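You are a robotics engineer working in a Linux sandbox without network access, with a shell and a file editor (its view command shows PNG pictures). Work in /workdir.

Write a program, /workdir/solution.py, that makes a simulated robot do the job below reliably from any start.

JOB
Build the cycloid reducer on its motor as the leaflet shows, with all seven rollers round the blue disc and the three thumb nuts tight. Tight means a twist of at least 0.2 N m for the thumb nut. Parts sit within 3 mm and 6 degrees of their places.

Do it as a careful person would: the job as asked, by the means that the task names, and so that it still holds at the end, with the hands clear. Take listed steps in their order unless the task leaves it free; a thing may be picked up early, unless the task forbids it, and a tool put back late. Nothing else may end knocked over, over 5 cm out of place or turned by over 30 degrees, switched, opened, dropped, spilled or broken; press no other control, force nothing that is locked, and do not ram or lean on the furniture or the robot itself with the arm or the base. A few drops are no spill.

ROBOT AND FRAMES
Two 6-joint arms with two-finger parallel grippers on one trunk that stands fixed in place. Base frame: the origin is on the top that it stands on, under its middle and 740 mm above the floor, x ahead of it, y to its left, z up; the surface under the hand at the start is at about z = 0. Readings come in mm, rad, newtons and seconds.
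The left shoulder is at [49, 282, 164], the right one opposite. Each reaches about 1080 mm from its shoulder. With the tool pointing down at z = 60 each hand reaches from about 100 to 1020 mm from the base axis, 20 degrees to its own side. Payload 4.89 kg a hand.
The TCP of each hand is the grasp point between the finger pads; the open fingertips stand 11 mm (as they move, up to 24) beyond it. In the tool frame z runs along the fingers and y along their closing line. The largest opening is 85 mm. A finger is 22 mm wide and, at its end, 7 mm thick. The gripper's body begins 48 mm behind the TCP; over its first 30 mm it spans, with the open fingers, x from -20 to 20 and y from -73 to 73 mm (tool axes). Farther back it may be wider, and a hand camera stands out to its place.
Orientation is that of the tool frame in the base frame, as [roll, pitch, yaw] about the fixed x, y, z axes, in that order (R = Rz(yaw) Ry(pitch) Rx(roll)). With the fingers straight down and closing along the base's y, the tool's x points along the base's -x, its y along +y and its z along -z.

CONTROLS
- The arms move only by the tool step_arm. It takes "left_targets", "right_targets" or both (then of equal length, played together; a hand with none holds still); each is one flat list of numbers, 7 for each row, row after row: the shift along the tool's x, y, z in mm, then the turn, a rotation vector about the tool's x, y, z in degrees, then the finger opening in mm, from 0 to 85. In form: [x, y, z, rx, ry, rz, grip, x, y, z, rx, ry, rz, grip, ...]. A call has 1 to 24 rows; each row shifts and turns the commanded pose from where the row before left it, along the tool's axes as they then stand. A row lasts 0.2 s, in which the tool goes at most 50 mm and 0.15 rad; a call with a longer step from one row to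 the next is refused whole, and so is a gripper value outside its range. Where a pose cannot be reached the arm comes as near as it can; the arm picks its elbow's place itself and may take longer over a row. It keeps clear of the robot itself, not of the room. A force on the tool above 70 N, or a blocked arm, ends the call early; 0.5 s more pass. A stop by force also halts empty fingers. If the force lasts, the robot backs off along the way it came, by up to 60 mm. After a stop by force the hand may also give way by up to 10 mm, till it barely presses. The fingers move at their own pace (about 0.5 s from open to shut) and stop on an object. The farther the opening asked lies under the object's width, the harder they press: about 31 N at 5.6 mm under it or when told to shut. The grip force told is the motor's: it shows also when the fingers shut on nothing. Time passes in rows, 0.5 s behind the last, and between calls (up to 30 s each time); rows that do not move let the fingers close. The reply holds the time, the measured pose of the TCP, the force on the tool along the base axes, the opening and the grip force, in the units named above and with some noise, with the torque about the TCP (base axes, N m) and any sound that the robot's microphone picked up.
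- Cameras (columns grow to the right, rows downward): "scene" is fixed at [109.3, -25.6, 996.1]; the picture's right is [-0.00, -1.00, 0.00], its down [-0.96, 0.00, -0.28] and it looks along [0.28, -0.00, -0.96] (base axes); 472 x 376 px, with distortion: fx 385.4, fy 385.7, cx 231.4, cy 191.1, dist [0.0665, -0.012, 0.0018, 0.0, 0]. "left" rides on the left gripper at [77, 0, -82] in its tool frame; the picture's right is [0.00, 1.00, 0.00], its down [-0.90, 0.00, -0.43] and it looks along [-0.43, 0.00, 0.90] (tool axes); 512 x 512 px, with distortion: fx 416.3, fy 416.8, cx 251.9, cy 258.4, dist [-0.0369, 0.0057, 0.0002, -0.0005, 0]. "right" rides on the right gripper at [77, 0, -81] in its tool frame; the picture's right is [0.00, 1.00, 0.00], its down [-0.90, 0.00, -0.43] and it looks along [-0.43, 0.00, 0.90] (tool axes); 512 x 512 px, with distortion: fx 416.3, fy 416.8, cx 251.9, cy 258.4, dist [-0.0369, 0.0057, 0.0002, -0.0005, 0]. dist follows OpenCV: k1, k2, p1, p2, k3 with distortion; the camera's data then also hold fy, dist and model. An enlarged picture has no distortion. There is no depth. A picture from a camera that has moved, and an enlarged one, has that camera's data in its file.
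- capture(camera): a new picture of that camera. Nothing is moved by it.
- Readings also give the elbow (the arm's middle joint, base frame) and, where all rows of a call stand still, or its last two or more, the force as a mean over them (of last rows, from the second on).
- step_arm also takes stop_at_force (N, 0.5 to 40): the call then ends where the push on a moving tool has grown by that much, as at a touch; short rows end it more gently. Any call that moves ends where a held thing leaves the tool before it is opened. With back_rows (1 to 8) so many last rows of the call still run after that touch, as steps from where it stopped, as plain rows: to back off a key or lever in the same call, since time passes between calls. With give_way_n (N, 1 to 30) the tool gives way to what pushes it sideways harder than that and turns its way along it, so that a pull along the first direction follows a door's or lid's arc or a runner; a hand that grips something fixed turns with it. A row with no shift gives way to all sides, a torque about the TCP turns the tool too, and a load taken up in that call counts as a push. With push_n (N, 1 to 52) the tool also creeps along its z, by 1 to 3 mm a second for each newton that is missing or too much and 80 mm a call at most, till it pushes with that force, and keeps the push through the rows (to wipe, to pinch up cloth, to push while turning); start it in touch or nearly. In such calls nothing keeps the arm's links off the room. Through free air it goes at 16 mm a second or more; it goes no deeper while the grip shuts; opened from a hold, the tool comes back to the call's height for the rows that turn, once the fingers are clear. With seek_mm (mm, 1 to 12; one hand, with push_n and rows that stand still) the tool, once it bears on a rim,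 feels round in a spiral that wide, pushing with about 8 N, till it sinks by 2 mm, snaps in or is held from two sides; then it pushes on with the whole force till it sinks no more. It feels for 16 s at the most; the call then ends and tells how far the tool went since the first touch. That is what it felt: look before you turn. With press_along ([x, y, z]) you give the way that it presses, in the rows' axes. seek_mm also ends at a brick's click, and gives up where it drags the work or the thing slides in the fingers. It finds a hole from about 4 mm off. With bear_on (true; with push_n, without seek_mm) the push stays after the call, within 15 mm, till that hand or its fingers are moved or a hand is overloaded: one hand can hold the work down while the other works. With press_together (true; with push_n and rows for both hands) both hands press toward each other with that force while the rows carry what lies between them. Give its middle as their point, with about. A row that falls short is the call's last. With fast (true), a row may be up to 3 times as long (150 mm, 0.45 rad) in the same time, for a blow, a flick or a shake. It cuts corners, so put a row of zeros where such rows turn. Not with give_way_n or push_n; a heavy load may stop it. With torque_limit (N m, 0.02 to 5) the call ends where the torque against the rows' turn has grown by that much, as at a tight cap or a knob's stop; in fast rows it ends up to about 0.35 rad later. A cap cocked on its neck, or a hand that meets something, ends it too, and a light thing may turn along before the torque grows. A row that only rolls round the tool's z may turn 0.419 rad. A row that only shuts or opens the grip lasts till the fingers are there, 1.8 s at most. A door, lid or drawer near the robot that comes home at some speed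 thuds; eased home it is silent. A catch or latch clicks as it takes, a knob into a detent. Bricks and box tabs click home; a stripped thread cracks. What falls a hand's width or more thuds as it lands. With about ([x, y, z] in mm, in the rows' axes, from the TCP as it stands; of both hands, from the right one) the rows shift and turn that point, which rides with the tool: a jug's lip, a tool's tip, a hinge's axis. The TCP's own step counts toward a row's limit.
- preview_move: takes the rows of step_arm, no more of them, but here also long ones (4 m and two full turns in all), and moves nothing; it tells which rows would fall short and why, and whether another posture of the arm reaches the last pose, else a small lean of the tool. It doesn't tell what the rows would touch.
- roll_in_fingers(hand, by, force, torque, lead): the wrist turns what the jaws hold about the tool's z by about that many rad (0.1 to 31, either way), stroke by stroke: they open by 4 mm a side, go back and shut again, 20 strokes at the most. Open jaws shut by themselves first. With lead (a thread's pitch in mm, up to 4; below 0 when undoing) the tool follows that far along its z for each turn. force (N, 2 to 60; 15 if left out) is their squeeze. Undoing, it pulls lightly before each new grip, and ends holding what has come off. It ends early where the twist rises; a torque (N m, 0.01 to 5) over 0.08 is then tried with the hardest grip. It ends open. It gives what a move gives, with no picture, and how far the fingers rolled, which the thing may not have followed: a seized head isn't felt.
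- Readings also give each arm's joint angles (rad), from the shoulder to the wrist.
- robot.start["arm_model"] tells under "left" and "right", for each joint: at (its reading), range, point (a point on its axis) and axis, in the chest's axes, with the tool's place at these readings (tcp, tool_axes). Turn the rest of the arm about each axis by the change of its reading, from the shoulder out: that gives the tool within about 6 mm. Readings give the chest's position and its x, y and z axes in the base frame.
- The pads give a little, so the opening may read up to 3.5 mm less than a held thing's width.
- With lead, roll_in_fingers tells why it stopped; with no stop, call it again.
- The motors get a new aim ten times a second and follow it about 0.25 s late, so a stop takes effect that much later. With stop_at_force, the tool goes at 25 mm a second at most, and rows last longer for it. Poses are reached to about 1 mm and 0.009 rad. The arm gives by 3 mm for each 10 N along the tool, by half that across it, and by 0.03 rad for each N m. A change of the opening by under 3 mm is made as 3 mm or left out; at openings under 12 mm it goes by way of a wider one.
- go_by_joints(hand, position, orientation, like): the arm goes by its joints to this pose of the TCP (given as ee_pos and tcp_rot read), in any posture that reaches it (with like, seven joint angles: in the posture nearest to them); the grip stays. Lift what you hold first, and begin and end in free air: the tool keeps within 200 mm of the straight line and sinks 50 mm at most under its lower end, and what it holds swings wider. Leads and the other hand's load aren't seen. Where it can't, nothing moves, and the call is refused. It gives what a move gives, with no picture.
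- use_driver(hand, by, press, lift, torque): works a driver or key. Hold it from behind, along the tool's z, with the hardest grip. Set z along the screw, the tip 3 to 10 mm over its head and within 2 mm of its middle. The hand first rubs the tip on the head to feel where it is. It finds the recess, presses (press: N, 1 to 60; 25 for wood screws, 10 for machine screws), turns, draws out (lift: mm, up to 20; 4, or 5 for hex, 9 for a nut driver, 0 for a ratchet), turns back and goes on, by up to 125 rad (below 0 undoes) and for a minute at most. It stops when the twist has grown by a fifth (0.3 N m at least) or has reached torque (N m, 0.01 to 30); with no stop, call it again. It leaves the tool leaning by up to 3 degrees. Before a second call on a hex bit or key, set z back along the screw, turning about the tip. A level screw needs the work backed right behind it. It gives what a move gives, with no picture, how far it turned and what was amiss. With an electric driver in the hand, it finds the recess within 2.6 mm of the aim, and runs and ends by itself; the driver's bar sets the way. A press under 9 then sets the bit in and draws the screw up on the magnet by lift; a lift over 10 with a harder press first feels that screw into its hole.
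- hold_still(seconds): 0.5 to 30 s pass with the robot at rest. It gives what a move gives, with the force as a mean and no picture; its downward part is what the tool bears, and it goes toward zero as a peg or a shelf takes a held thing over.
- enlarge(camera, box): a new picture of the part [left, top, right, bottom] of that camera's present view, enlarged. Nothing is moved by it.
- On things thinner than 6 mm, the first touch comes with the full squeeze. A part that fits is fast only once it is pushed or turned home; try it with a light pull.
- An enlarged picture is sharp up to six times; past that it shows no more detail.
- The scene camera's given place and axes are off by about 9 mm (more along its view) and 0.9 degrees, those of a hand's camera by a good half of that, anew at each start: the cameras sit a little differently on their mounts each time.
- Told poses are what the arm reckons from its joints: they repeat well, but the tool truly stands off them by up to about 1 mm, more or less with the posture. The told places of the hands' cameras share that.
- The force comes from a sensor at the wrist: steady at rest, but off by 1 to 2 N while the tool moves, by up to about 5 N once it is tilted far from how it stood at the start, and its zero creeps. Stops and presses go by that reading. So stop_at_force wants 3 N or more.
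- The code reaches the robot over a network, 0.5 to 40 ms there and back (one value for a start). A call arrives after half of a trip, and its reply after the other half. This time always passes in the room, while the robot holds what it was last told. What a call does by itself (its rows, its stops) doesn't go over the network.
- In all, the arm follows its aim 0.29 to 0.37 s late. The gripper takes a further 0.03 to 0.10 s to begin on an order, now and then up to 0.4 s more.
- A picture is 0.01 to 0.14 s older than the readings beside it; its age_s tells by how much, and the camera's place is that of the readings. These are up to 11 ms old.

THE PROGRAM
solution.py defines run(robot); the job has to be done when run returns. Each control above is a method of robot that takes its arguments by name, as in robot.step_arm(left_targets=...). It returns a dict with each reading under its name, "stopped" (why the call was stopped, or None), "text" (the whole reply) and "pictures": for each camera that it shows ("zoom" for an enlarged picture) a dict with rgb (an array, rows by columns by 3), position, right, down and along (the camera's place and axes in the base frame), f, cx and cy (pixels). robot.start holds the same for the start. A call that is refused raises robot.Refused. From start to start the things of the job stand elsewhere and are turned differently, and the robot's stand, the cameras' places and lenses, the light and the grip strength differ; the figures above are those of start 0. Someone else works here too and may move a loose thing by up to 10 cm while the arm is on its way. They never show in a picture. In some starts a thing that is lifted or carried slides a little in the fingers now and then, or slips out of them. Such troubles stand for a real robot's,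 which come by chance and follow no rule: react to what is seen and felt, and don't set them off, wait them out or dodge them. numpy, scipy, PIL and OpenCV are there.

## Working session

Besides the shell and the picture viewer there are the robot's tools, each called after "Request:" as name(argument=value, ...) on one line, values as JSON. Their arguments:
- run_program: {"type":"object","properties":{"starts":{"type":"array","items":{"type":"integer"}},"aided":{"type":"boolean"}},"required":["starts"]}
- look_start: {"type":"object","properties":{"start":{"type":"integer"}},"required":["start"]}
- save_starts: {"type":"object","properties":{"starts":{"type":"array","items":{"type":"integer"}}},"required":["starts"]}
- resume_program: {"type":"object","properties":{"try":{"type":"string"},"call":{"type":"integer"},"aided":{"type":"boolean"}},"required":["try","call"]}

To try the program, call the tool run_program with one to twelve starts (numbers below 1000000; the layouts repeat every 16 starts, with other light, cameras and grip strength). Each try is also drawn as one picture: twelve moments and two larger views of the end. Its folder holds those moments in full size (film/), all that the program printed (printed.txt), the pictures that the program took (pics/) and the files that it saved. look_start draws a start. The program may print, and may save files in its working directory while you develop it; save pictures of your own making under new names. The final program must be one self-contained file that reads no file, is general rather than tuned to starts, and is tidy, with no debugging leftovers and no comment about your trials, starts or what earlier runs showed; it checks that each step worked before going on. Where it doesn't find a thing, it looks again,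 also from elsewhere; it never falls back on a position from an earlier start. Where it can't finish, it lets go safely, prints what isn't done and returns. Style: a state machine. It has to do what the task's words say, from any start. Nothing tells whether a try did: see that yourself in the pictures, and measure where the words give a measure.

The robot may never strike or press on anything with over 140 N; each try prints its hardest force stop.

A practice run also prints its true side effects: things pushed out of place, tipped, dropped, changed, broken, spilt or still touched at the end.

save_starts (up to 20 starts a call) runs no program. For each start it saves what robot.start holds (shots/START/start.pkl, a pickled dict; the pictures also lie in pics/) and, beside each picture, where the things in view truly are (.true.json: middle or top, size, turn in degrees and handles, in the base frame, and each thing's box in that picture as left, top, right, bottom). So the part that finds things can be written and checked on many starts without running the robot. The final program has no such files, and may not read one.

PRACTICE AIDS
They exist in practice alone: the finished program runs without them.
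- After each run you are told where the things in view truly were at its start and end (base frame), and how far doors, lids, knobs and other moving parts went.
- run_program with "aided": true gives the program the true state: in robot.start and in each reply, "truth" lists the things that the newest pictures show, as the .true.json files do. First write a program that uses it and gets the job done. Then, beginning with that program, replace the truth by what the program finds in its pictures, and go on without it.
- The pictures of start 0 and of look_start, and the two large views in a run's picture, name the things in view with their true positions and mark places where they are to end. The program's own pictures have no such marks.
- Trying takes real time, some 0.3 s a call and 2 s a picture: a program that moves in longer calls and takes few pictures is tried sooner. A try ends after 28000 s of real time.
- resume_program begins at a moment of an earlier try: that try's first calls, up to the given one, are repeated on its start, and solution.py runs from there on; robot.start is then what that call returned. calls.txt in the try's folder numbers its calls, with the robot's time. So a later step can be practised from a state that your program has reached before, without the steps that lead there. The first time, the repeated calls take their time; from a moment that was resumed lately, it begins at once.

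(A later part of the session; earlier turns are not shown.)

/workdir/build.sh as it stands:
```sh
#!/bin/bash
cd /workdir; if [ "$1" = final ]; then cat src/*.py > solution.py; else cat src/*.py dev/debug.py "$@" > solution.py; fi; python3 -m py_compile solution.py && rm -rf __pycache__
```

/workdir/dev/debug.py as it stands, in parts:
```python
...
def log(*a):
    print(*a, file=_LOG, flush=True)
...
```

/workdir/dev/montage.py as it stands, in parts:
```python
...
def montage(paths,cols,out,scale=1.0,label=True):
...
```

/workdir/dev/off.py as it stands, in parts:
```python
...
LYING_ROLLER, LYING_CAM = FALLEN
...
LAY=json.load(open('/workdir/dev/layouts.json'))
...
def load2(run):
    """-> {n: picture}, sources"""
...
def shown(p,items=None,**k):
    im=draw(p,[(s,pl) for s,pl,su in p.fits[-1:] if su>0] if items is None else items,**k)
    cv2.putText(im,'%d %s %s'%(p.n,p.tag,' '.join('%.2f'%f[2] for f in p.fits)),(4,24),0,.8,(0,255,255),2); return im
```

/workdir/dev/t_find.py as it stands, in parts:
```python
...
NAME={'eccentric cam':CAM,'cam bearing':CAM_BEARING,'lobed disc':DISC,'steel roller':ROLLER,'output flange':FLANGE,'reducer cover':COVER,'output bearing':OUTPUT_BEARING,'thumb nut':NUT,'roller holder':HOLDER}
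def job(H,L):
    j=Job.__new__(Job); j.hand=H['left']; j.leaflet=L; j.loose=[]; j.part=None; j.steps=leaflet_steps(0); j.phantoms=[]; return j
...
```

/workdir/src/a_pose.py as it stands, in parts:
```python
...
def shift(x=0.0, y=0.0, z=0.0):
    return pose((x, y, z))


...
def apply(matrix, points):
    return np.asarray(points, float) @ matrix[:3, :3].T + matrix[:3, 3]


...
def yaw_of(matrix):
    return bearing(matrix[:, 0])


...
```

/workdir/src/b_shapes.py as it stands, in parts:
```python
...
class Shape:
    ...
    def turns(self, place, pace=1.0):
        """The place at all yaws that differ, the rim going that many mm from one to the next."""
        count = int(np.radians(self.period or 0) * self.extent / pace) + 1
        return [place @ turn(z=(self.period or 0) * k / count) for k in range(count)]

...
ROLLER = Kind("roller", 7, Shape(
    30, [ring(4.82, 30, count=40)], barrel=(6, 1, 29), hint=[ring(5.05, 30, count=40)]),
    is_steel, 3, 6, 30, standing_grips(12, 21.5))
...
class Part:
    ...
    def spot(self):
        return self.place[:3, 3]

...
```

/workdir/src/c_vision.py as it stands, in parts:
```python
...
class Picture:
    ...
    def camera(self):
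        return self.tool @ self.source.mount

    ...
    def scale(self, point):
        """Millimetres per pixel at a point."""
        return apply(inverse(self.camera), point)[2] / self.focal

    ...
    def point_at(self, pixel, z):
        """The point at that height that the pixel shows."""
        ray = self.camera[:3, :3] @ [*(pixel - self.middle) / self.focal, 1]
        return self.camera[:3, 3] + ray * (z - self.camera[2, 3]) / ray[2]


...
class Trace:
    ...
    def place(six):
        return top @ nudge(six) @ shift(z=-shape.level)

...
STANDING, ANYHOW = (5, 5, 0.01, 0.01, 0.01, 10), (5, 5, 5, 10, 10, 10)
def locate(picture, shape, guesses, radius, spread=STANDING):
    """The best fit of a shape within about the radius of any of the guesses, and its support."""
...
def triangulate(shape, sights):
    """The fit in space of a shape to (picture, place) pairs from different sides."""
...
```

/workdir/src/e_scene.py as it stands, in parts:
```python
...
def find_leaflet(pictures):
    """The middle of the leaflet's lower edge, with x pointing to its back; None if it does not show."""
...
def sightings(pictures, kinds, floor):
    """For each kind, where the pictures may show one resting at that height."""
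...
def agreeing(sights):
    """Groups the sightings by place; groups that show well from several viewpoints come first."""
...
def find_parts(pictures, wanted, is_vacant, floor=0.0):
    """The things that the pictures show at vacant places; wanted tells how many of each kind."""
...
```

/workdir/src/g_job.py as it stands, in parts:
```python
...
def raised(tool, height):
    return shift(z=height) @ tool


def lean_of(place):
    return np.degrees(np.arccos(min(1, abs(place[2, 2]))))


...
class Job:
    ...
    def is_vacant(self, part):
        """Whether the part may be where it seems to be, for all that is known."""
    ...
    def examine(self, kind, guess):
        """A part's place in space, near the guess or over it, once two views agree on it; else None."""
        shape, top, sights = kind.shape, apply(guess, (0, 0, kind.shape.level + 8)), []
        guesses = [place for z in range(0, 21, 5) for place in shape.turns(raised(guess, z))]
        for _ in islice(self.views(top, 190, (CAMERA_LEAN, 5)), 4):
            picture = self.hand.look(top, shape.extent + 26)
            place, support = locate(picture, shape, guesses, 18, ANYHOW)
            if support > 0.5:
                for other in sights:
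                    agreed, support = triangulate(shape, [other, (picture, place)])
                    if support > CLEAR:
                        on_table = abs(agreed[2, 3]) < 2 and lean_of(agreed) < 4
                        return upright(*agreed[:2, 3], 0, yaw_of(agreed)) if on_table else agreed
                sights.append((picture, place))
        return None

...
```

```bash
cd /workdir; ./build.sh; cat > dev/t_lying.py <<'E'
exec(open('dev/t_find.py').read().split("if __name__")[0])
from itertools import groupby
for run in sys.argv[1:]:
    P,H=load2(run); L=list(P.values())
    W=[p for p in L if p.tag=='survey' and p.scale(p.point_at(p.size/2,0))>0.5 and p.source.name!='scene']
    leaf=find_leaflet((W[:15]+W[17:32])[:30:5])
    print(run,[(k,[p.n for p in g]) for k,g in groupby(L,key=lambda p:p.tag) if k in('drop','scene')])
E
python3 dev/t_lying.py 018_start1 018_start5 018_start7; grep -h "spot\|found" runs/018_start{1,5,7}/log.txt | cut -c1-400
```

```text
018_start1 [('scene', [81, 82, 83, 84, 85, 86, 87, 88, 89, 90, 91, 92, 93, 94, 95]), ('drop', [114, 115, 116, 117, 118, 121, 124, 128]), ('drop', [147, 148, 149, 150, 151, 155, 158, 162, 165, 168]), ('drop', [187, 188, 189, 190, 191, 194, 197, 203, 206])]
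018_start5 [('scene', [81, 82, 83, 84, 85, 86, 87, 88, 89, 90, 91, 92, 93, 94, 95]), ('drop', [113, 114, 115, 116, 117, 120, 123]), ('drop', [139, 140, 141, 142, 143, 146, 149, 152, 155]), ('drop', [171, 172, 173, 174, 175, 178, 181, 187, 190]), ('drop', [207, 208, 209, 210, 211]), ('drop', [235, 236, 237, 238, 239]), ('drop', [255, 256, 257, 258, 259]), ('drop', [275, 276, 277, 278, 279]), ('drop', [295, 296, 297, 298, 299]), ('drop', [315, 316, 317, 318, 319]), ('scene', [324, 325, 326, 327, 328, 329, 330, 331, 332, 333, 334, 335, 336, 337, 338])]
018_start7 [('scene', [81, 82, 83, 84, 85, 86, 87, 88, 89, 90, 91, 92, 93, 94, 95]), ('drop', [113, 114, 115, 116, 117, 120, 123, 127]), ('drop', [143, 144, 145, 146, 147, 150, 153, 157]), ('drop', [173, 174, 175, 176, 177, 180, 183, 187, 190, 193, 197]), ('drop', [217, 218, 219, 220, 221]), ('drop', [240, 241, 242, 243, 244]), ('drop', [263, 264, 265, 266, 267]), ('drop', [317, 318, 319, 320, 321]), ('drop', [337, 338, 339, 340, 341]), ('drop', [357, 358, 359, 360, 361]), ('scene', [367, 368, 369, 370, 371, 372, 373, 374, 375, 376, 377, 378, 379, 380, 381])]
   found [('cover', 424, 161, 0), ('blue disc', 325, -398, 0), ('output flange', 28, -149, 0), ('output bearing', 417, -282, 0), ('thumb nut', 433, -171, 0), ('thumb nut', 342, -311, 0), ('thumb nut', 322, 6, 0), ('cam bearing', 300, -240, 0), ('eccentric cam', 151, -212, 0), ('roller', 312, 106, 0), ('roller', 166, 154, 0), ('roller', 260, 262, 0), ('roller', 407, -100, 0), ('roller', 382, -16, 0
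   found [('cover', 424, 162, 0), ('blue disc', 323, -398, 0), ('output flange', 25, -147, 0), ('output bearing', 417, -282, 0), ('thumb nut', 321, 7, 0), ('thumb nut', 341, -311, 0), ('thumb nut', 432, -171, 0), ('cam bearing', 298, -241, 0), ('eccentric cam', 151, -212, 0), ('roller', 165, 155, 0), ('roller', 312, 107, 0), ('roller', 260, 264, 0), ('roller', 381, -16, 0), ('roller', 456, 24, 0),
spot [385  50   0] [('steel roller', [462.0, -65.0, 15.0], 0), ('steel roller', [346.0, 73.0, 6.0], 90), ('steel roller', [457.0, 24.0, 15.0], 0), ('steel roller', [382.0, -16.0, 15.0], 0), ('reducer cover', [410.0, 157.0, 8.0], 0)]
   found [('roller', 352, 61, 0)]
spot [210 225   0] [('steel roller', [260.0, 262.0, 15.0], 0), ('steel roller', [176.0, 128.0, 6.0], 90)]
   found []
spot [ 385 -200    0] [('reducer housing', [277.0, -114.0, 46.0], 0), ('cam bearing', [299.0, -241.0, 6.0], 0), ('steel roller', [432.0, -140.0, 6.0], 90), ('output bearing', [418.0, -282.0, 6.0], 0), ('thumb nut', [433.0, -171.0, 7.0], 0), ('thumb nut', [342.0, -311.0, 7.0], 0)]
   found []
   found [('cover', 363, 106, 0), ('blue disc', 32, -162, 0), ('output flange', 168, -146, 0), ('output bearing', 380, -335, 0), ('thumb nut', 333, -216, 0), ('thumb nut', 403, -246, 0), ('thumb nut', 426, -168, 0), ('cam bearing', 229, -436, 0), ('eccentric cam', 163, -73, 0), ('roller', 391, -48, 0), ('roller', 441, 147, 0), ('roller', 124, -70, 0), ('roller', 114, -152, 0), ('roller', 455, 3, 0
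   found [('blue disc', 45, -150, 0), ('output flange', 178, -133, 0), ('output bearing', 392, -318, 0), ('thumb nut', 344, -199, 0), ('thumb nut', 414, -227, 0), ('thumb nut', 434, -149, 0), ('cam bearing', 243, -419, 0), ('eccentric cam', 172, -60, 0), ('roller', 134, 194, 0), ('roller', 133, -57, 0), ('roller', 445, 165, 0), ('roller', 124, -139, 0), ('roller', 399, -30, 0), ('roller', 450, -22
spot [310  25   0] [('reducer housing', [287.0, -88.0, 46.0], 0), ('steel roller', [380.0, -24.0, 6.0], 90), ('steel roller', [454.0, 2.0, 15.0], 0), ('steel roller', [444.0, -40.0, 15.0], 0), ('reducer cover', [348.0, 104.0, 8.0], 0), ('roller holder', [233.0, 100.0, 7.0], 0)]
   found []
spot [385 225   0] [('reducer cover', [348.0, 104.0, 8.0], 0)]
   found [('roller', 489, 42, 0), ('roller', 378, 166, 0)]
spot [ 235 -200    0] [('reducer housing', [287.0, -88.0, 46.0], 0), ('eccentric cam', [163.0, -73.0, 6.0], 0), ('steel roller', [166.0, -111.0, 6.0], 90), ('steel roller', [113.0, -152.0, 15.0], 0), ('output flange', [168.0, -146.0, 20.0], 0), ('thumb nut', [333.0, -216.0, 7.0], 0)]
   found []
spot [ 235 -200    0] [('reducer housing', [287.0, -88.0, 46.0], 0), ('eccentric cam', [172.0, -88.0, 6.0], 0), ('steel roller', [166.0, -111.0, 6.0], 90), ('steel roller', [113.0, -152.0, 15.0], 0), ('output flange', [168.0, -146.0, 20.0], 0), ('thumb nut', [333.0, -216.0, 7.0], 0)]
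   found [('eccentric cam', 172, -89, 0), ('roller', 177, -115, 0)]
spot [ 235 -325    0] [('cam bearing', [228.0, -421.0, 6.0], 0), ('output bearing', [380.0, -336.0, 6.0], 0), ('thumb nut', [333.0, -216.0, 7.0], 0)]
   found [('cam bearing', 228, -419, 0)]
spot [ 310 -300    0] [('cam bearing', [228.0, -421.0, 6.0], 0), ('output bearing', [380.0, -336.0, 6.0], 0), ('thumb nut', [403.0, -246.0, 7.0], 0), ('thumb nut', [328.0, -230.0, 7.0], 0)]
   found [('thumb nut', 328, -230, 0)]
spot [ 235 -200    0] [('reducer housing', [287.0, -88.0, 46.0], 0), ('eccentric cam', [172.0, -88.0, 6.0], 0), ('steel roller', [166.0, -111.0, 6.0], 90), ('steel roller', [113.0, -152.0, 15.0], 0), ('output flange', [181.0, -159.0, 20.0], 0), ('thumb nut', [328.0, -230.0, 7.0], 0)]
   found [('output flange', 181, -160, 0)]
spot [ 310 -275    0] [('output bearing', [383.0, -317.0, 6.0], 0), ('thumb nut', [403.0, -246.0, 7.0], 0), ('thumb nut', [328.0, -230.0, 7.0], 0)]
   found [('output bearing', 383, -316, 0)]
spot [ 235 -200    0] [('reducer housing', [287.0, -88.0, 46.0], 0), ('eccentric cam', [172.0, -88.0, 6.0], 0), ('steel roller', [166.0, -111.0, 6.0], 90), ('steel roller', [113.0, -152.0, 15.0], 0), ('output flange', [181.0, -159.0, 20.0], 0), ('thumb nut', [328.0, -230.0, 7.0], 0)]
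   found [('blue disc', 84, -172, 0)]
   found [('cover', 392, 169, 0), ('blue disc', 150, -111, 0), ('output flange', 244, -397, 0), ('output bearing', 351, -269, 0), ('thumb nut', 185, -176, 0), ('thumb nut', 454, -106, 0), ('thumb nut', 423, -57, 0), ('cam bearing', 45, -185, 0), ('eccentric cam', 185, -49, 0), ('roller', 417, 59, 0), ('roller', 154, -8, 0), ('roller', 191, 219, 0), ('roller', 454, 71, 0), ('roller', 327, 20, 0), (
   found [('cover', 393, 170, 0), ('output flange', 246, -396, 0), ('output bearing', 351, -269, 0), ('thumb nut', 185, -176, 0), ('thumb nut', 455, -105, 0), ('thumb nut', 424, -56, 0), ('cam bearing', 44, -185, 0), ('eccentric cam', 184, -48, 0), ('roller', 155, 195, 0), ('roller', 153, -7, 0), ('roller', 191, 220, 0), ('roller', 328, 20, 0), ('roller', 368, 35, 0), ('roller', 418, 60, 0), ('rol
spot [335 100   0] [('steel roller', [368.0, 35.0, 15.0], 0), ('steel roller', [454.0, 72.0, 15.0], 0), ('steel roller', [349.0, 96.0, 6.0], 90), ('steel roller', [328.0, 20.0, 15.0], 0), ('reducer cover', [378.0, 170.0, 8.0], 0)]
   found [('roller', 353, 93, 0)]
spot [310  75   0] [('steel roller', [368.0, 35.0, 15.0], 0), ('steel roller', [454.0, 72.0, 15.0], 0), ('steel roller', [349.0, 96.0, 6.0], 90), ('steel roller', [328.0, 20.0, 15.0], 0), ('reducer cover', [378.0, 170.0, 8.0], 0)]
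   found [('roller', 171, 3, 0)]
spot [410   0   0] [('reducer housing', [301.0, -75.0, 46.0], 0), ('steel roller', [368.0, 35.0, 15.0], 0), ('steel roller', [439.0, 38.0, 6.0], 90), ('steel roller', [349.0, 96.0, 6.0], 90), ('steel roller', [328.0, 20.0, 15.0], 0), ('thumb nut', [423.0, -57.0, 7.0], 0)]
   found [('roller', 430, 29, 0)]
spot [ 235 -200    0] [('reducer housing', [301.0, -75.0, 46.0], 0), ('eccentric cam', [192.0, -70.0, 6.0], 0), ('lobed disc', [150.0, -111.0, 5.0], 0), ('output bearing', [351.0, -269.0, 6.0], 0), ('thumb nut', [186.0, -176.0, 7.0], 0)]
   found [('eccentric cam', 192, -69, 0)]
spot [ 210 -250    0] [('output bearing', [351.0, -269.0, 6.0], 0), ('thumb nut', [186.0, -176.0, 7.0], 0)]
   found [('cam bearing', 60, -191, 0)]
spot [ 260 -225    0] [('output bearing', [351.0, -269.0, 6.0], 0), ('thumb nut', [204.0, -188.0, 7.0], 0)]
   found [('thumb nut', 203, -188, 0)]
spot [ 210 -325    0] [('output flange', [234.0, -379.0, 20.0], 0), ('thumb nut', [204.0, -188.0, 7.0], 0)]
   found [('output flange', 233, -380, 0)]
spot [ 410 -200    0] [('output bearing', [361.0, -253.0, 6.0], 0), ('thumb nut', [423.0, -57.0, 7.0], 0)]
   found [('output bearing', 360, -253, 0)]
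spot [ 235 -200    0] [('reducer housing', [301.0, -75.0, 46.0], 0), ('eccentric cam', [192.0, -70.0, 6.0], 0), ('lobed disc', [165.0, -117.0, 5.0], 0), ('output bearing', [361.0, -253.0, 6.0], 0), ('thumb nut', [204.0, -188.0, 7.0], 0)]
   found [('blue disc', 165, -118, 0)]
```

```bash
cd /workdir; cat > dev/t_lying.py <<'E'
exec(open('dev/t_find.py').read().split("if __name__")[0])
from itertools import groupby
for run in sys.argv[1:]:
    P,H=load2(run); L=list(P.values()); S=int(run.split('start')[1])%16
    W=[p for p in L if p.tag=='survey' and p.scale(p.point_at(p.size/2,0))>0.5 and p.source.name!='scene']
    leaf=find_leaflet((W[:15]+W[17:32])[:30:5])
    j=job(H,leaf)
    G=[(k,list(g)) for k,g in groupby(L,key=lambda p:p.tag) if k in('drop','scene')]
    for k,g in G[1:4]+G[-1:]:
        pics=g[:5] if k=='drop' else g
        T={}
        for p in pics:
            for t in p.log['truth'] or []: T[(t['name'],tuple(t['centre']))]=t
        T=list(T.values())
        j.loose=[Part(NAME[t['name']],shift(*t['centre'][:2])) for t in T if t['name'] in NAME and t['tilt']<45 and 'holder' not in t['name']]
        t0=time.time()
        out=find_parts(pics,{LYING_ROLLER:3},j.is_vacant)
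        print(run,k,pics[0].n,'true',[t['centre'] for t in T if t['tilt']>45 and 'roller' in t['name']],'found',[(p.spot.round().tolist(),round(yaw_of(p.place))) for p in out],round(time.time()-t0,1),flush=True)
        if k=='drop':
            for p in g[5:]:
                mid=p.point_at(p.size/2,6)
                sh=LYING_ROLLER.shape; t0=time.time()
                guess=shift(mid[0]+3,mid[1]-2,0)
                pl,su=locate(p,sh,[q for z in range(0,21,5) for q in sh.turns(raised(guess,z))],18,ANYHOW)
                pl2,su2=locate(p,sh,sh.turns(guess),10)
                p.pl=pl
                print('    ',p.n,mid.round(1),'anyhow',pl[:3,3].round(1),round(yaw_of(pl),1),round(su,2),'standing',pl2[:3,3].round(1),round(yaw_of(pl2),1),round(su2,2),round(time.time()-t0,1))
            if len(g)>6:
                pl,su=triangulate(sh,[(p,p.pl) for p in g[5:7]]); print('    tri',pl[:3,3].round(1),round(lean_of(pl),1),round(yaw_of(pl),1),round(su,2))
E
python3 dev/t_lying.py 018_start1 018_start5 018_start7
```

```text
018_start1 drop 114 true [[346.0, 73.0, 6.0]] found [([346.0, 72.0, 0.0], 132), ([469.0, -42.0, 0.0], 61), ([415.0, -76.0, 0.0], -114)] 5.2
     121 [345.9  73.    6. ] anyhow [345.4  73.2   1.4] 129.2 0.92 standing [346.1  73.    0. ] 131.4 0.84 2.2
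     124 [346.1  73.    6. ] anyhow [346.9  71.7   1.4] 130.4 0.88 standing [346.4  73.    0. ] 131.5 0.88 1.9
     128 [345.9  72.9   6. ] anyhow [345.8  72.9   0.4] 131.4 0.84 standing [346.8  72.9   0. ] 131.1 0.84 3.0
    tri [346.8  72.9  -0.9] 7.8 128.9 0.8
018_start1 drop 147 true [[346.0, 73.0, 6.0], [176.0, 128.0, 6.0]] found [([177.0, 129.0, 0.0], 87), ([214.0, 156.0, 0.0], 0), ([267.0, 287.0, 0.0], -106)] 5.9
     155 [345.8  73.1   6. ] anyhow [345.8  73.1   1.1] 129.2 0.92 standing [346.4  73.1  -0. ] 131.5 0.79 2.2
     158 [346.1  73.    6. ] anyhow [346.2  72.3   1.4] 131.3 0.88 standing [346.1  73.    0. ] 131.5 0.86 2.1
     162 [346.   73.1   6. ] anyhow [346.1  72.9   0.3] 131.2 0.84 standing [346.8  72.9   0. ] 131.0 0.84 3.0
     165 [176.1 128.1   6. ] anyhow [175.6 128.9   0.6] 88.7 0.93 standing [175.9 128.8   0. ] 88.4 0.94 2.2
     168 [175.9 128.    6. ] anyhow [175.6 127.8   1.2] 88.6 0.89 standing [175.6 128.5   0. ] 88.5 0.9 2.1
    tri [346.3  73.    0.1] 6.5 129.1 0.82
018_start1 drop 187 true [[346.0, 73.0, 6.0], [176.0, 128.0, 6.0], [432.0, -140.0, 6.0]] found [([432.0, -139.0, 0.0], 143), ([316.0, -165.0, 0.0], 75), ([470.0, -46.0, 0.0], -113)] 7.7
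     194 [175.9 128.    6. ] anyhow [175.3 129.1   0.6] 88.7 0.96 standing [175.5 129.    0. ] 88.6 0.96 2.1
     197 [175.9 128.    6. ] anyhow [175.3 128.    1. ] 88.6 0.89 standing [175.3 128.6   0. ] 88.6 0.89 2.1
     203 [ 432.1 -140.     6. ] anyhow [ 431.1 -139.2    1.2] 143.2 0.88 standing [ 433.5 -140.6    0. ] 142.3 0.79 2.2
     206 [ 431.9 -140.     6. ] anyhow [ 432.5 -140.3    1. ] 141.9 0.93 standing [ 432.3 -139.7    0. ] 142.3 0.93 2.2
    tri [175.4 129.1   0.3] 0.5 88.7 0.77
018_start1 drop 187 true [[346.0, 73.0, 6.0], [176.0, 128.0, 6.0], [432.0, -140.0, 6.0]] found [([432.0, -139.0, 0.0], 143), ([316.0, -165.0, 0.0], 75), ([470.0, -46.0, 0.0], -113)] 7.0
     194 [175.9 128.    6. ] anyhow [175.3 129.1   0.6] 88.7 0.96 standing [175.5 129.    0. ] 88.6 0.96 2.2
     197 [175.9 128.    6. ] anyhow [175.3 128.    1. ] 88.6 0.89 standing [175.3 128.6   0. ] 88.6 0.89 2.1
     203 [ 432.1 -140.     6. ] anyhow [ 431.1 -139.2    1.2] 143.2 0.88 standing [ 433.5 -140.6    0. ] 142.3 0.79 2.2
     206 [ 431.9 -140.     6. ] anyhow [ 432.5 -140.3    1. ] 141.9 0.93 standing [ 432.3 -139.7    0. ] 142.3 0.93 2.1
    tri [175.4 129.1   0.3] 0.5 88.7 0.77
018_start5 drop 113 true [[380.0, -24.0, 6.0]] found [([380.0, -23.0, 0.0], 171), ([132.0, -47.0, 0.0], 74), ([213.0, 159.0, 0.0], 0)] 5.6
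     120 [380. -24.   6.] anyhow [378.5 -23.4   1. ] 170.4 0.9 standing [379.3 -23.4  -0. ] 170.3 0.86 2.4
     123 [380. -24.   6.] anyhow [379.5 -23.7   0.4] 170.1 0.94 standing [379.4 -23.4   0. ] 170.3 0.94 2.2
    tri [379.3 -23.4  -0.2] 0.6 170.6 0.94
018_start5 drop 139 true [[380.0, -24.0, 6.0], [501.0, 39.0, 6.0]] found [([501.0, 38.0, 0.0], -97), ([330.0, 399.0, 0.0], -2), ([325.0, 409.0, 0.0], -88)] 5.2
     146 [380. -24.   6.] anyhow [378.4 -23.7   0.9] 170.5 0.93 standing [379.2 -23.8  -0. ] 170.4 0.88 2.3
     149 [380.1 -23.8   6. ] anyhow [379.7 -23.7   0.5] 170.0 0.96 standing [379.6 -23.5   0. ] 170.2 0.96 2.0
     152 [501.1  39.1   6. ] anyhow [500.1  39.4   0.8] 81.9 0.99 standing [500.5  39.5   0. ] 82.3 0.99 2.3
     155 [501.4  38.9   6. ] anyhow [500.7  39.5  -0.1] 85.7 0.89 standing [500.3  39.2   0. ] 83.2 0.91 3.2
    tri [379.7 -23.7   0.2] 1.1 170.2 0.7
018_start5 drop 171 true [[166.0, -111.0, 6.0], [380.0, -24.0, 6.0], [501.0, 39.0, 6.0]] found [([167.0, -112.0, 0.0], 177), ([228.0, -49.0, 0.0], 93), ([338.0, -131.0, 0.0], 93)] 5.6
     178 [ 166. -111.    6.] anyhow [ 164.5 -110.9    1.2] 177.9 0.89 standing [ 165.5 -111.     0. ] -2.1 0.87 2.4
     181 [ 166.  -110.9    6. ] anyhow [ 165.8 -111.3    0.2] 177.9 0.92 standing [ 165.7 -111.2    0. ] 177.9 0.92 2.2
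     187 [380.1 -23.9   6. ] anyhow [378.5 -23.4   0.8] 170.5 0.92 standing [379.3 -23.4  -0. ] 170.4 0.85 2.1
     190 [379.9 -24.    6. ] anyhow [379.5 -23.8   0.3] 170.3 0.97 standing [379.5 -23.7   0. ] 170.2 0.97 2.1
    tri [ 165.7 -111.    -0.5] 0.1 177.9 0.91
018_start5 scene 324 true [[166.0, -111.0, 6.0], [380.0, -24.0, 6.0], [501.0, 39.0, 6.0]] found [([386.0, -7.0, 0.0], 171), ([506.0, 58.0, 0.0], -97), ([333.0, 478.0, 0.0], -178)] 12.6
018_start7 drop 113 true [[349.0, 96.0, 6.0]] found [([348.0, 95.0, 0.0], -23), ([214.0, 158.0, 0.0], 0), ([281.0, -24.0, 0.0], -12)] 5.8
     120 [348.9  96.    6. ] anyhow [349.   96.1  -0.7] 149.3 0.93 standing [349.   95.9  -0. ] 149.0 0.86 2.3
     123 [349.  96.   6.] anyhow [349.4  95.    0.4] 147.2 0.93 standing [348.4  95.8   0. ] 149.1 0.95 2.2
     127 [349.2  96.    6. ] anyhow [349.   95.7   0.3] 148.0 0.83 standing [349.5  95.8   0. ] 148.0 0.82 3.1
    tri [349.   96.1  -1. ] 1.6 149.4 0.74
018_start7 drop 143 true [[349.0, 96.0, 6.0]] found [([348.0, 95.0, 0.0], -31), ([254.0, -19.0, 0.0], -2), ([283.0, -22.0, 0.0], -8)] 5.3
     150 [349.   96.1   6. ] anyhow [349.1  96.3  -1.2] 149.1 0.96 standing [348.9  96.1  -0. ] 148.9 0.82 2.4
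     153 [348.9  95.9   6. ] anyhow [348.6  95.5   0.9] 148.9 0.93 standing [348.5  96.    0. ] 149.1 0.94 2.1
     157 [349.   96.2   6. ] anyhow [348.7  95.5   0.3] 148.1 0.86 standing [349.2  95.6   0. ] 148.0 0.8 3.2
    tri [348.5  96.3  -0.3] 2.1 149.4 0.73
018_start7 drop 173 true [[439.0, 38.0, 6.0], [349.0, 96.0, 6.0]] found [([348.0, 94.0, 0.0], -31), ([438.0, 39.0, 0.0], -108), ([350.0, -34.0, 0.0], -93)] 6.1
     180 [439.   38.1   6. ] anyhow [438.9  38.6   0.4] 71.4 0.94 standing [439.1  38.6   0. ] 71.5 0.96 2.4
     183 [439.1  37.9   6. ] anyhow [438.5  38.    0.4] 71.8 0.92 standing [438.6  38.5  -0. ] 71.5 0.91 2.2
     187 [439.1  38.1   6. ] anyhow [438.3  38.6   0.6] 70.7 0.74 standing [440.1  38.7   0. ] 72.7 0.77 2.8
     190 [349.  96.   6.] anyhow [349.2  96.2  -1.1] 149.2 0.91 standing [349.  96.  -0.] 148.9 0.82 1.9
     193 [349.  96.   6.] anyhow [349.3  94.9   0.7] 147.4 0.9 standing [348.3  95.8   0. ] 149.2 0.92 1.7
     197 [349.1  96.    6. ] anyhow [348.5  95.7   0.3] 148.1 0.85 standing [349.2  95.7   0. ] 148.0 0.82 2.7
    tri [438.5  37.8   0.8] 1.5 71.4 0.81
018_start7 scene 367 true [[439.0, 38.0, 6.0], [349.0, 96.0, 6.0]] found [([349.0, 95.0, 0.0], 149), ([438.0, 40.0, 0.0], -108), ([265.0, -37.0, 0.0], 103)] 10.4
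```

```bash
cd /workdir; sed -i 's/on_table = abs(agreed\[2, 3\]) < 2 and lean_of(agreed) < 4/on_table = abs(agreed[2, 3]) < 2 and lean_of(agreed) < 10/' src/g_job.py; cat > dev/t.py <<'E'
exec(open('dev/t_find.py').read().split("if __name__")[0])
P,H=load2('019_start25'); P=list(P.values()); S=9
W=[p for p in P if p.tag=='survey' and p.scale(p.point_at(p.size/2,0))>0.5 and p.source.name!='scene']; W=W[:15]+W[17:32]+[p for p in P if p.tag=='survey' and p.source.name=='scene'][1:]
print([p.n for p in W])
L=find_leaflet(W[:30:5]); print(L[:3,3],yaw_of(L))
j=job(H,L)
print([(o['name'],o['centre']) for o in LAY['9']])
s=sightings(W,[ROLLER],0)[ROLLER]
for g in agreeing(s)[:16]:
    print(g[0].place[:3,3].round(),j.is_vacant(Part(ROLLER,g[0].place)),[(x.picture.n,round(float(x.score),2)) for x in g], [round(locate(x.picture,ROLLER.shape,[x.place],3)[1],2) for x in g[:3]])
montage([shown(p) for p in W[::5][:6]],3,'dev/m1.png',0.6)
E
python3 dev/t.py
```

```text
[6, 7, 8, 9, 10, 12, 13, 14, 15, 16, 18, 19, 20, 21, 22, 44, 45, 46, 48, 49, 50, 51, 52, 54, 55, 56, 57, 58, 76, 77, 78, 79, 80, 81, 82, 83, 84, 85, 86, 87, 88, 89, 90]
[428.59 236.27   0.  ] -4.5
[('reducer housing', [281.0, -47.0, 46.0]), ('cam bearing', [120.0, -239.0, 6.0]), ('lobed disc', [467.0, -343.0, 5.0]), ('steel roller', [436.0, 24.0, 15.0]), ('output flange', [71.0, -141.0, 20.0]), ('reducer cover', [390.0, 202.0, 8.0]), ('output bearing', [368.0, -233.0, 6.0]), ('thumb nut', [98.0, -62.0, 7.0]), ('reducer leaflet', [598.0, 34.0, 133.0]), ('roller holder', [233.0, 100.0, 7.0]), ('relay', [330.0, 403.0, 24.0]), ('steel roller', [390.0, 74.0, 15.0]), ('steel roller', [203.0, 237.0, 15.0]), ('steel roller', [399.0, 43.0, 15.0]), ('relay', [330.0, 467.0, 24.0]), ('terminal block', [273.0, 403.0, 20.0]), ('fuse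 holder', [278.0, 435.0, 8.0]), ('terminal block', [273.0, 467.0, 20.0]), ('red fuse', [223.0, 390.0, 19.0]), ('yellow fuse', [223.0, 435.0, 19.0]), ('blue fuse', [223.0, 480.0, 19.0]), ('eccentric cam', [301.0, -189.0, 6.0]), ('steel roller', [245.0, -204.0, 15.0]), ('steel roller', [130.0, -146.0, 15.0]), ('thumb nut', [390.0, -44.0, 7.0]), ('steel roller', [443.0, -118.0, 15.0]), ('controller leaflet', [607.0, 690.0, 133.0]), ('thumb nut', [84.0, -308.0, 7.0])]
[392.  73.   0.] True [(20, 0.98), (19, 0.98), (22, 0.97), (58, 0.97), (56, 0.96), (21, 0.96), (9, 0.94), (88, 0.94), (7, 0.91), (16, 0.91)] [1.0, 1.0, 0.95]
[ 131. -147.    0.] True [(51, 0.98), (49, 0.98), (50, 0.97), (52, 0.97), (77, 0.96), (16, 0.96), (19, 0.93), (55, 0.78), (44, 0.58), (78, 0.51)] [0.92, 0.87, 0.87]
[ 247. -204.    0.] True [(19, 0.97), (55, 0.94), (82, 0.92), (49, 0.91), (44, 0.8)] [0.89, 0.86, 0.99]
[401.  42.   0.] True [(20, 0.99), (19, 0.98), (22, 0.98), (21, 0.98), (58, 0.97), (56, 0.96), (88, 0.95), (16, 0.81)] [1.0, 1.0, 1.0]
[204. 234.   0.] True [(14, 0.98), (84, 0.98), (7, 0.82), (20, 0.71), (56, 0.56)] [1.0, 0.77, 0.55]
[436.  24.   0.] False [(58, 0.97), (21, 0.96), (88, 0.92), (22, 0.77)] [1.0, 1.0, 0.66]
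[ 443. -119.    0.] True [(21, 0.87), (46, 0.87), (87, 0.82), (88, 0.78), (57, 0.77)] [0.77, 0.7, 0.83]
[533. -98.   0.] True [(57, 0.89), (88, 0.82), (21, 0.65), (21, 0.57), (87, 0.51), (88, 0.48)] [0.63, 0.61, 0.0]
[282. 535.   0.] False [(8, 0.94)] [0.26]
[299. 559.   0.] False [(8, 0.92)] [0.27]
[325. -45.   0.] True [(55, 0.91), (56, 0.9)] [0.32, 0.32]
[328. -59.   0.] True [(19, 0.9)] [0.66]
[264. -86.   0.] False [(51, 0.88), (49, 0.51)] [0.42, 0.21]
[549.  59.   0.] False [(88, 0.72), (22, 0.69), (21, 0.66), (21, 0.54)] [0.55, 0.52, 0.61]
[210. 558.   0.] False [(8, 0.86)] [0.37]
[222.   4.   0.] True [(16, 0.68), (56, 0.6)] [0.53, 0.52]
```

View /workdir/dev/m1.png

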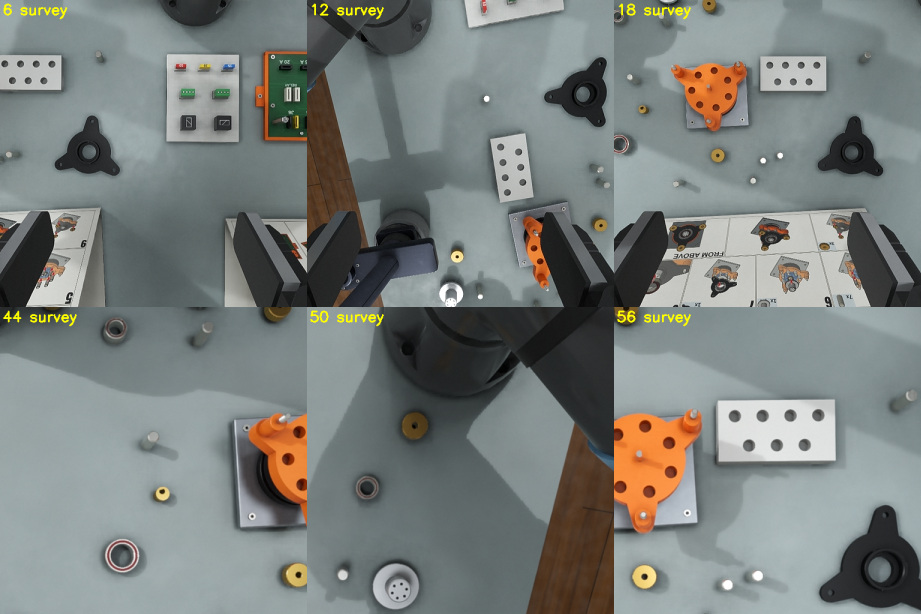

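```bash
cd /workdir; cat > dev/t.py <<'E'
exec(open('dev/t_find.py').read().split("if __name__")[0])
for a in sorted(glob.glob('runs/01[789]_start*')):
    a=a[5:]; P,H=load2(a); P=list(P.values()); S=int(a.split('start')[1])%16
    W=[p for p in P if p.tag=='survey' and p.source.name!='scene' and p.focal<430]
    W=[p for p in W if p.camera[2,3]>400]
    L=find_leaflet(W)
    T=[o for o in LAY[str(S)] if o['name']=='reducer leaflet'][0]
    print(a,[p.n for p in W],apply(L,(96,0,0)).round(),yaw_of(L),T['centre'],T.get('turn'),flush=True)
E
python3 dev/t.py
```

```text
Traceback (most recent call last):
  File "/workdir/dev/t.py", line 3, in <module>
    a=a[5:]; P,H=load2(a); P=list(P.values()); S=int(a.split('start')[1])%16
                 ~~~~~^^^
  File "<string>", line 27, in load2
FileNotFoundError: [Errno 2] No such file or directory: '/workdir/runs/017_start1/pics.pkl'
```

```bash
cd /workdir; sed -i 's/01\[789\]/01[89]/' dev/t.py; python3 dev/t.py
```

```text
Traceback (most recent call last):
  File "/workdir/dev/t.py", line 7, in <module>
    T=[o for o in LAY[str(S)] if o['name']=='reducer leaflet'][0]
      ~~~~~~~~~~~~~~~~~~~~~~~~~~~~~~~~~~~~~~~~~~~~~~~~~~~~~~~~^^^
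IndexError: list index out of range
```

```bash
cd /workdir; sed -i "s/=='reducer leaflet'\]\[0\]/=='reducer leaflet']+[dict(centre=None)]; T=T[0]/" dev/t.py; python3 dev/t.py
```

```text
018_start1 [12, 18, 24, 48, 54, 60] [ 606. -107.    0.] -1.0 None None
018_start5 [12, 18, 24, 48, 54, 60] [607. -76.   0.] 0.5 [605.0, -76.0, 133.0] None
018_start7 [12, 18, 24, 48, 54, 60] [601. -26.   0.] -1.5000000000000002 None None
019_start16 [6, 12, 18, 42, 48, 54] [607.  72.   0.] -2.0 None None
019_start17 [6, 12, 18, 42, 48, 54] [ 606. -107.    0.] -1.0 None None
019_start18 [6, 12, 18, 42, 48, 54] [562. 104.   0.] 2.0 [563.0, 104.0, 133.0] None
019_start19 [6, 12, 18, 42, 48, 54] [617.  37.   0.] -1.5000000000000002 [618.0, 38.0, 133.0] None
019_start20 [6, 12, 18, 42, 48, 54] [612. -16.   0.] -1.0 [612.0, -16.0, 133.0] None
019_start21 [6, 12, 18, 42, 48, 54] [604. -76.   0.] 0.0 [605.0, -76.0, 133.0] None
019_start22 [6, 12, 18, 42, 48, 54] [616. -46.   0.] -2.0 None None
019_start23 [6, 12, 18, 42, 48, 54] [601. -26.   0.] -2.0 None None
019_start24 [6, 12, 18, 42, 48, 54] [582. -37.   0.] -0.5 None None
019_start25 [6, 12, 18, 42, 48, 54] [599.  33.   0.] 2.5 [598.0, 34.0, 133.0] None
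019_start26 [6, 12, 18, 42, 48, 54] [596.  31.   0.] 0.0 [597.0, 30.0, 133.0] None
019_start30 [6, 12, 18, 42, 48, 54] [597.  63.   0.] 0.5 [598.0, 64.0, 133.0] None
```

```bash
cd /workdir; ./build.sh
```

```text
(no output)
```

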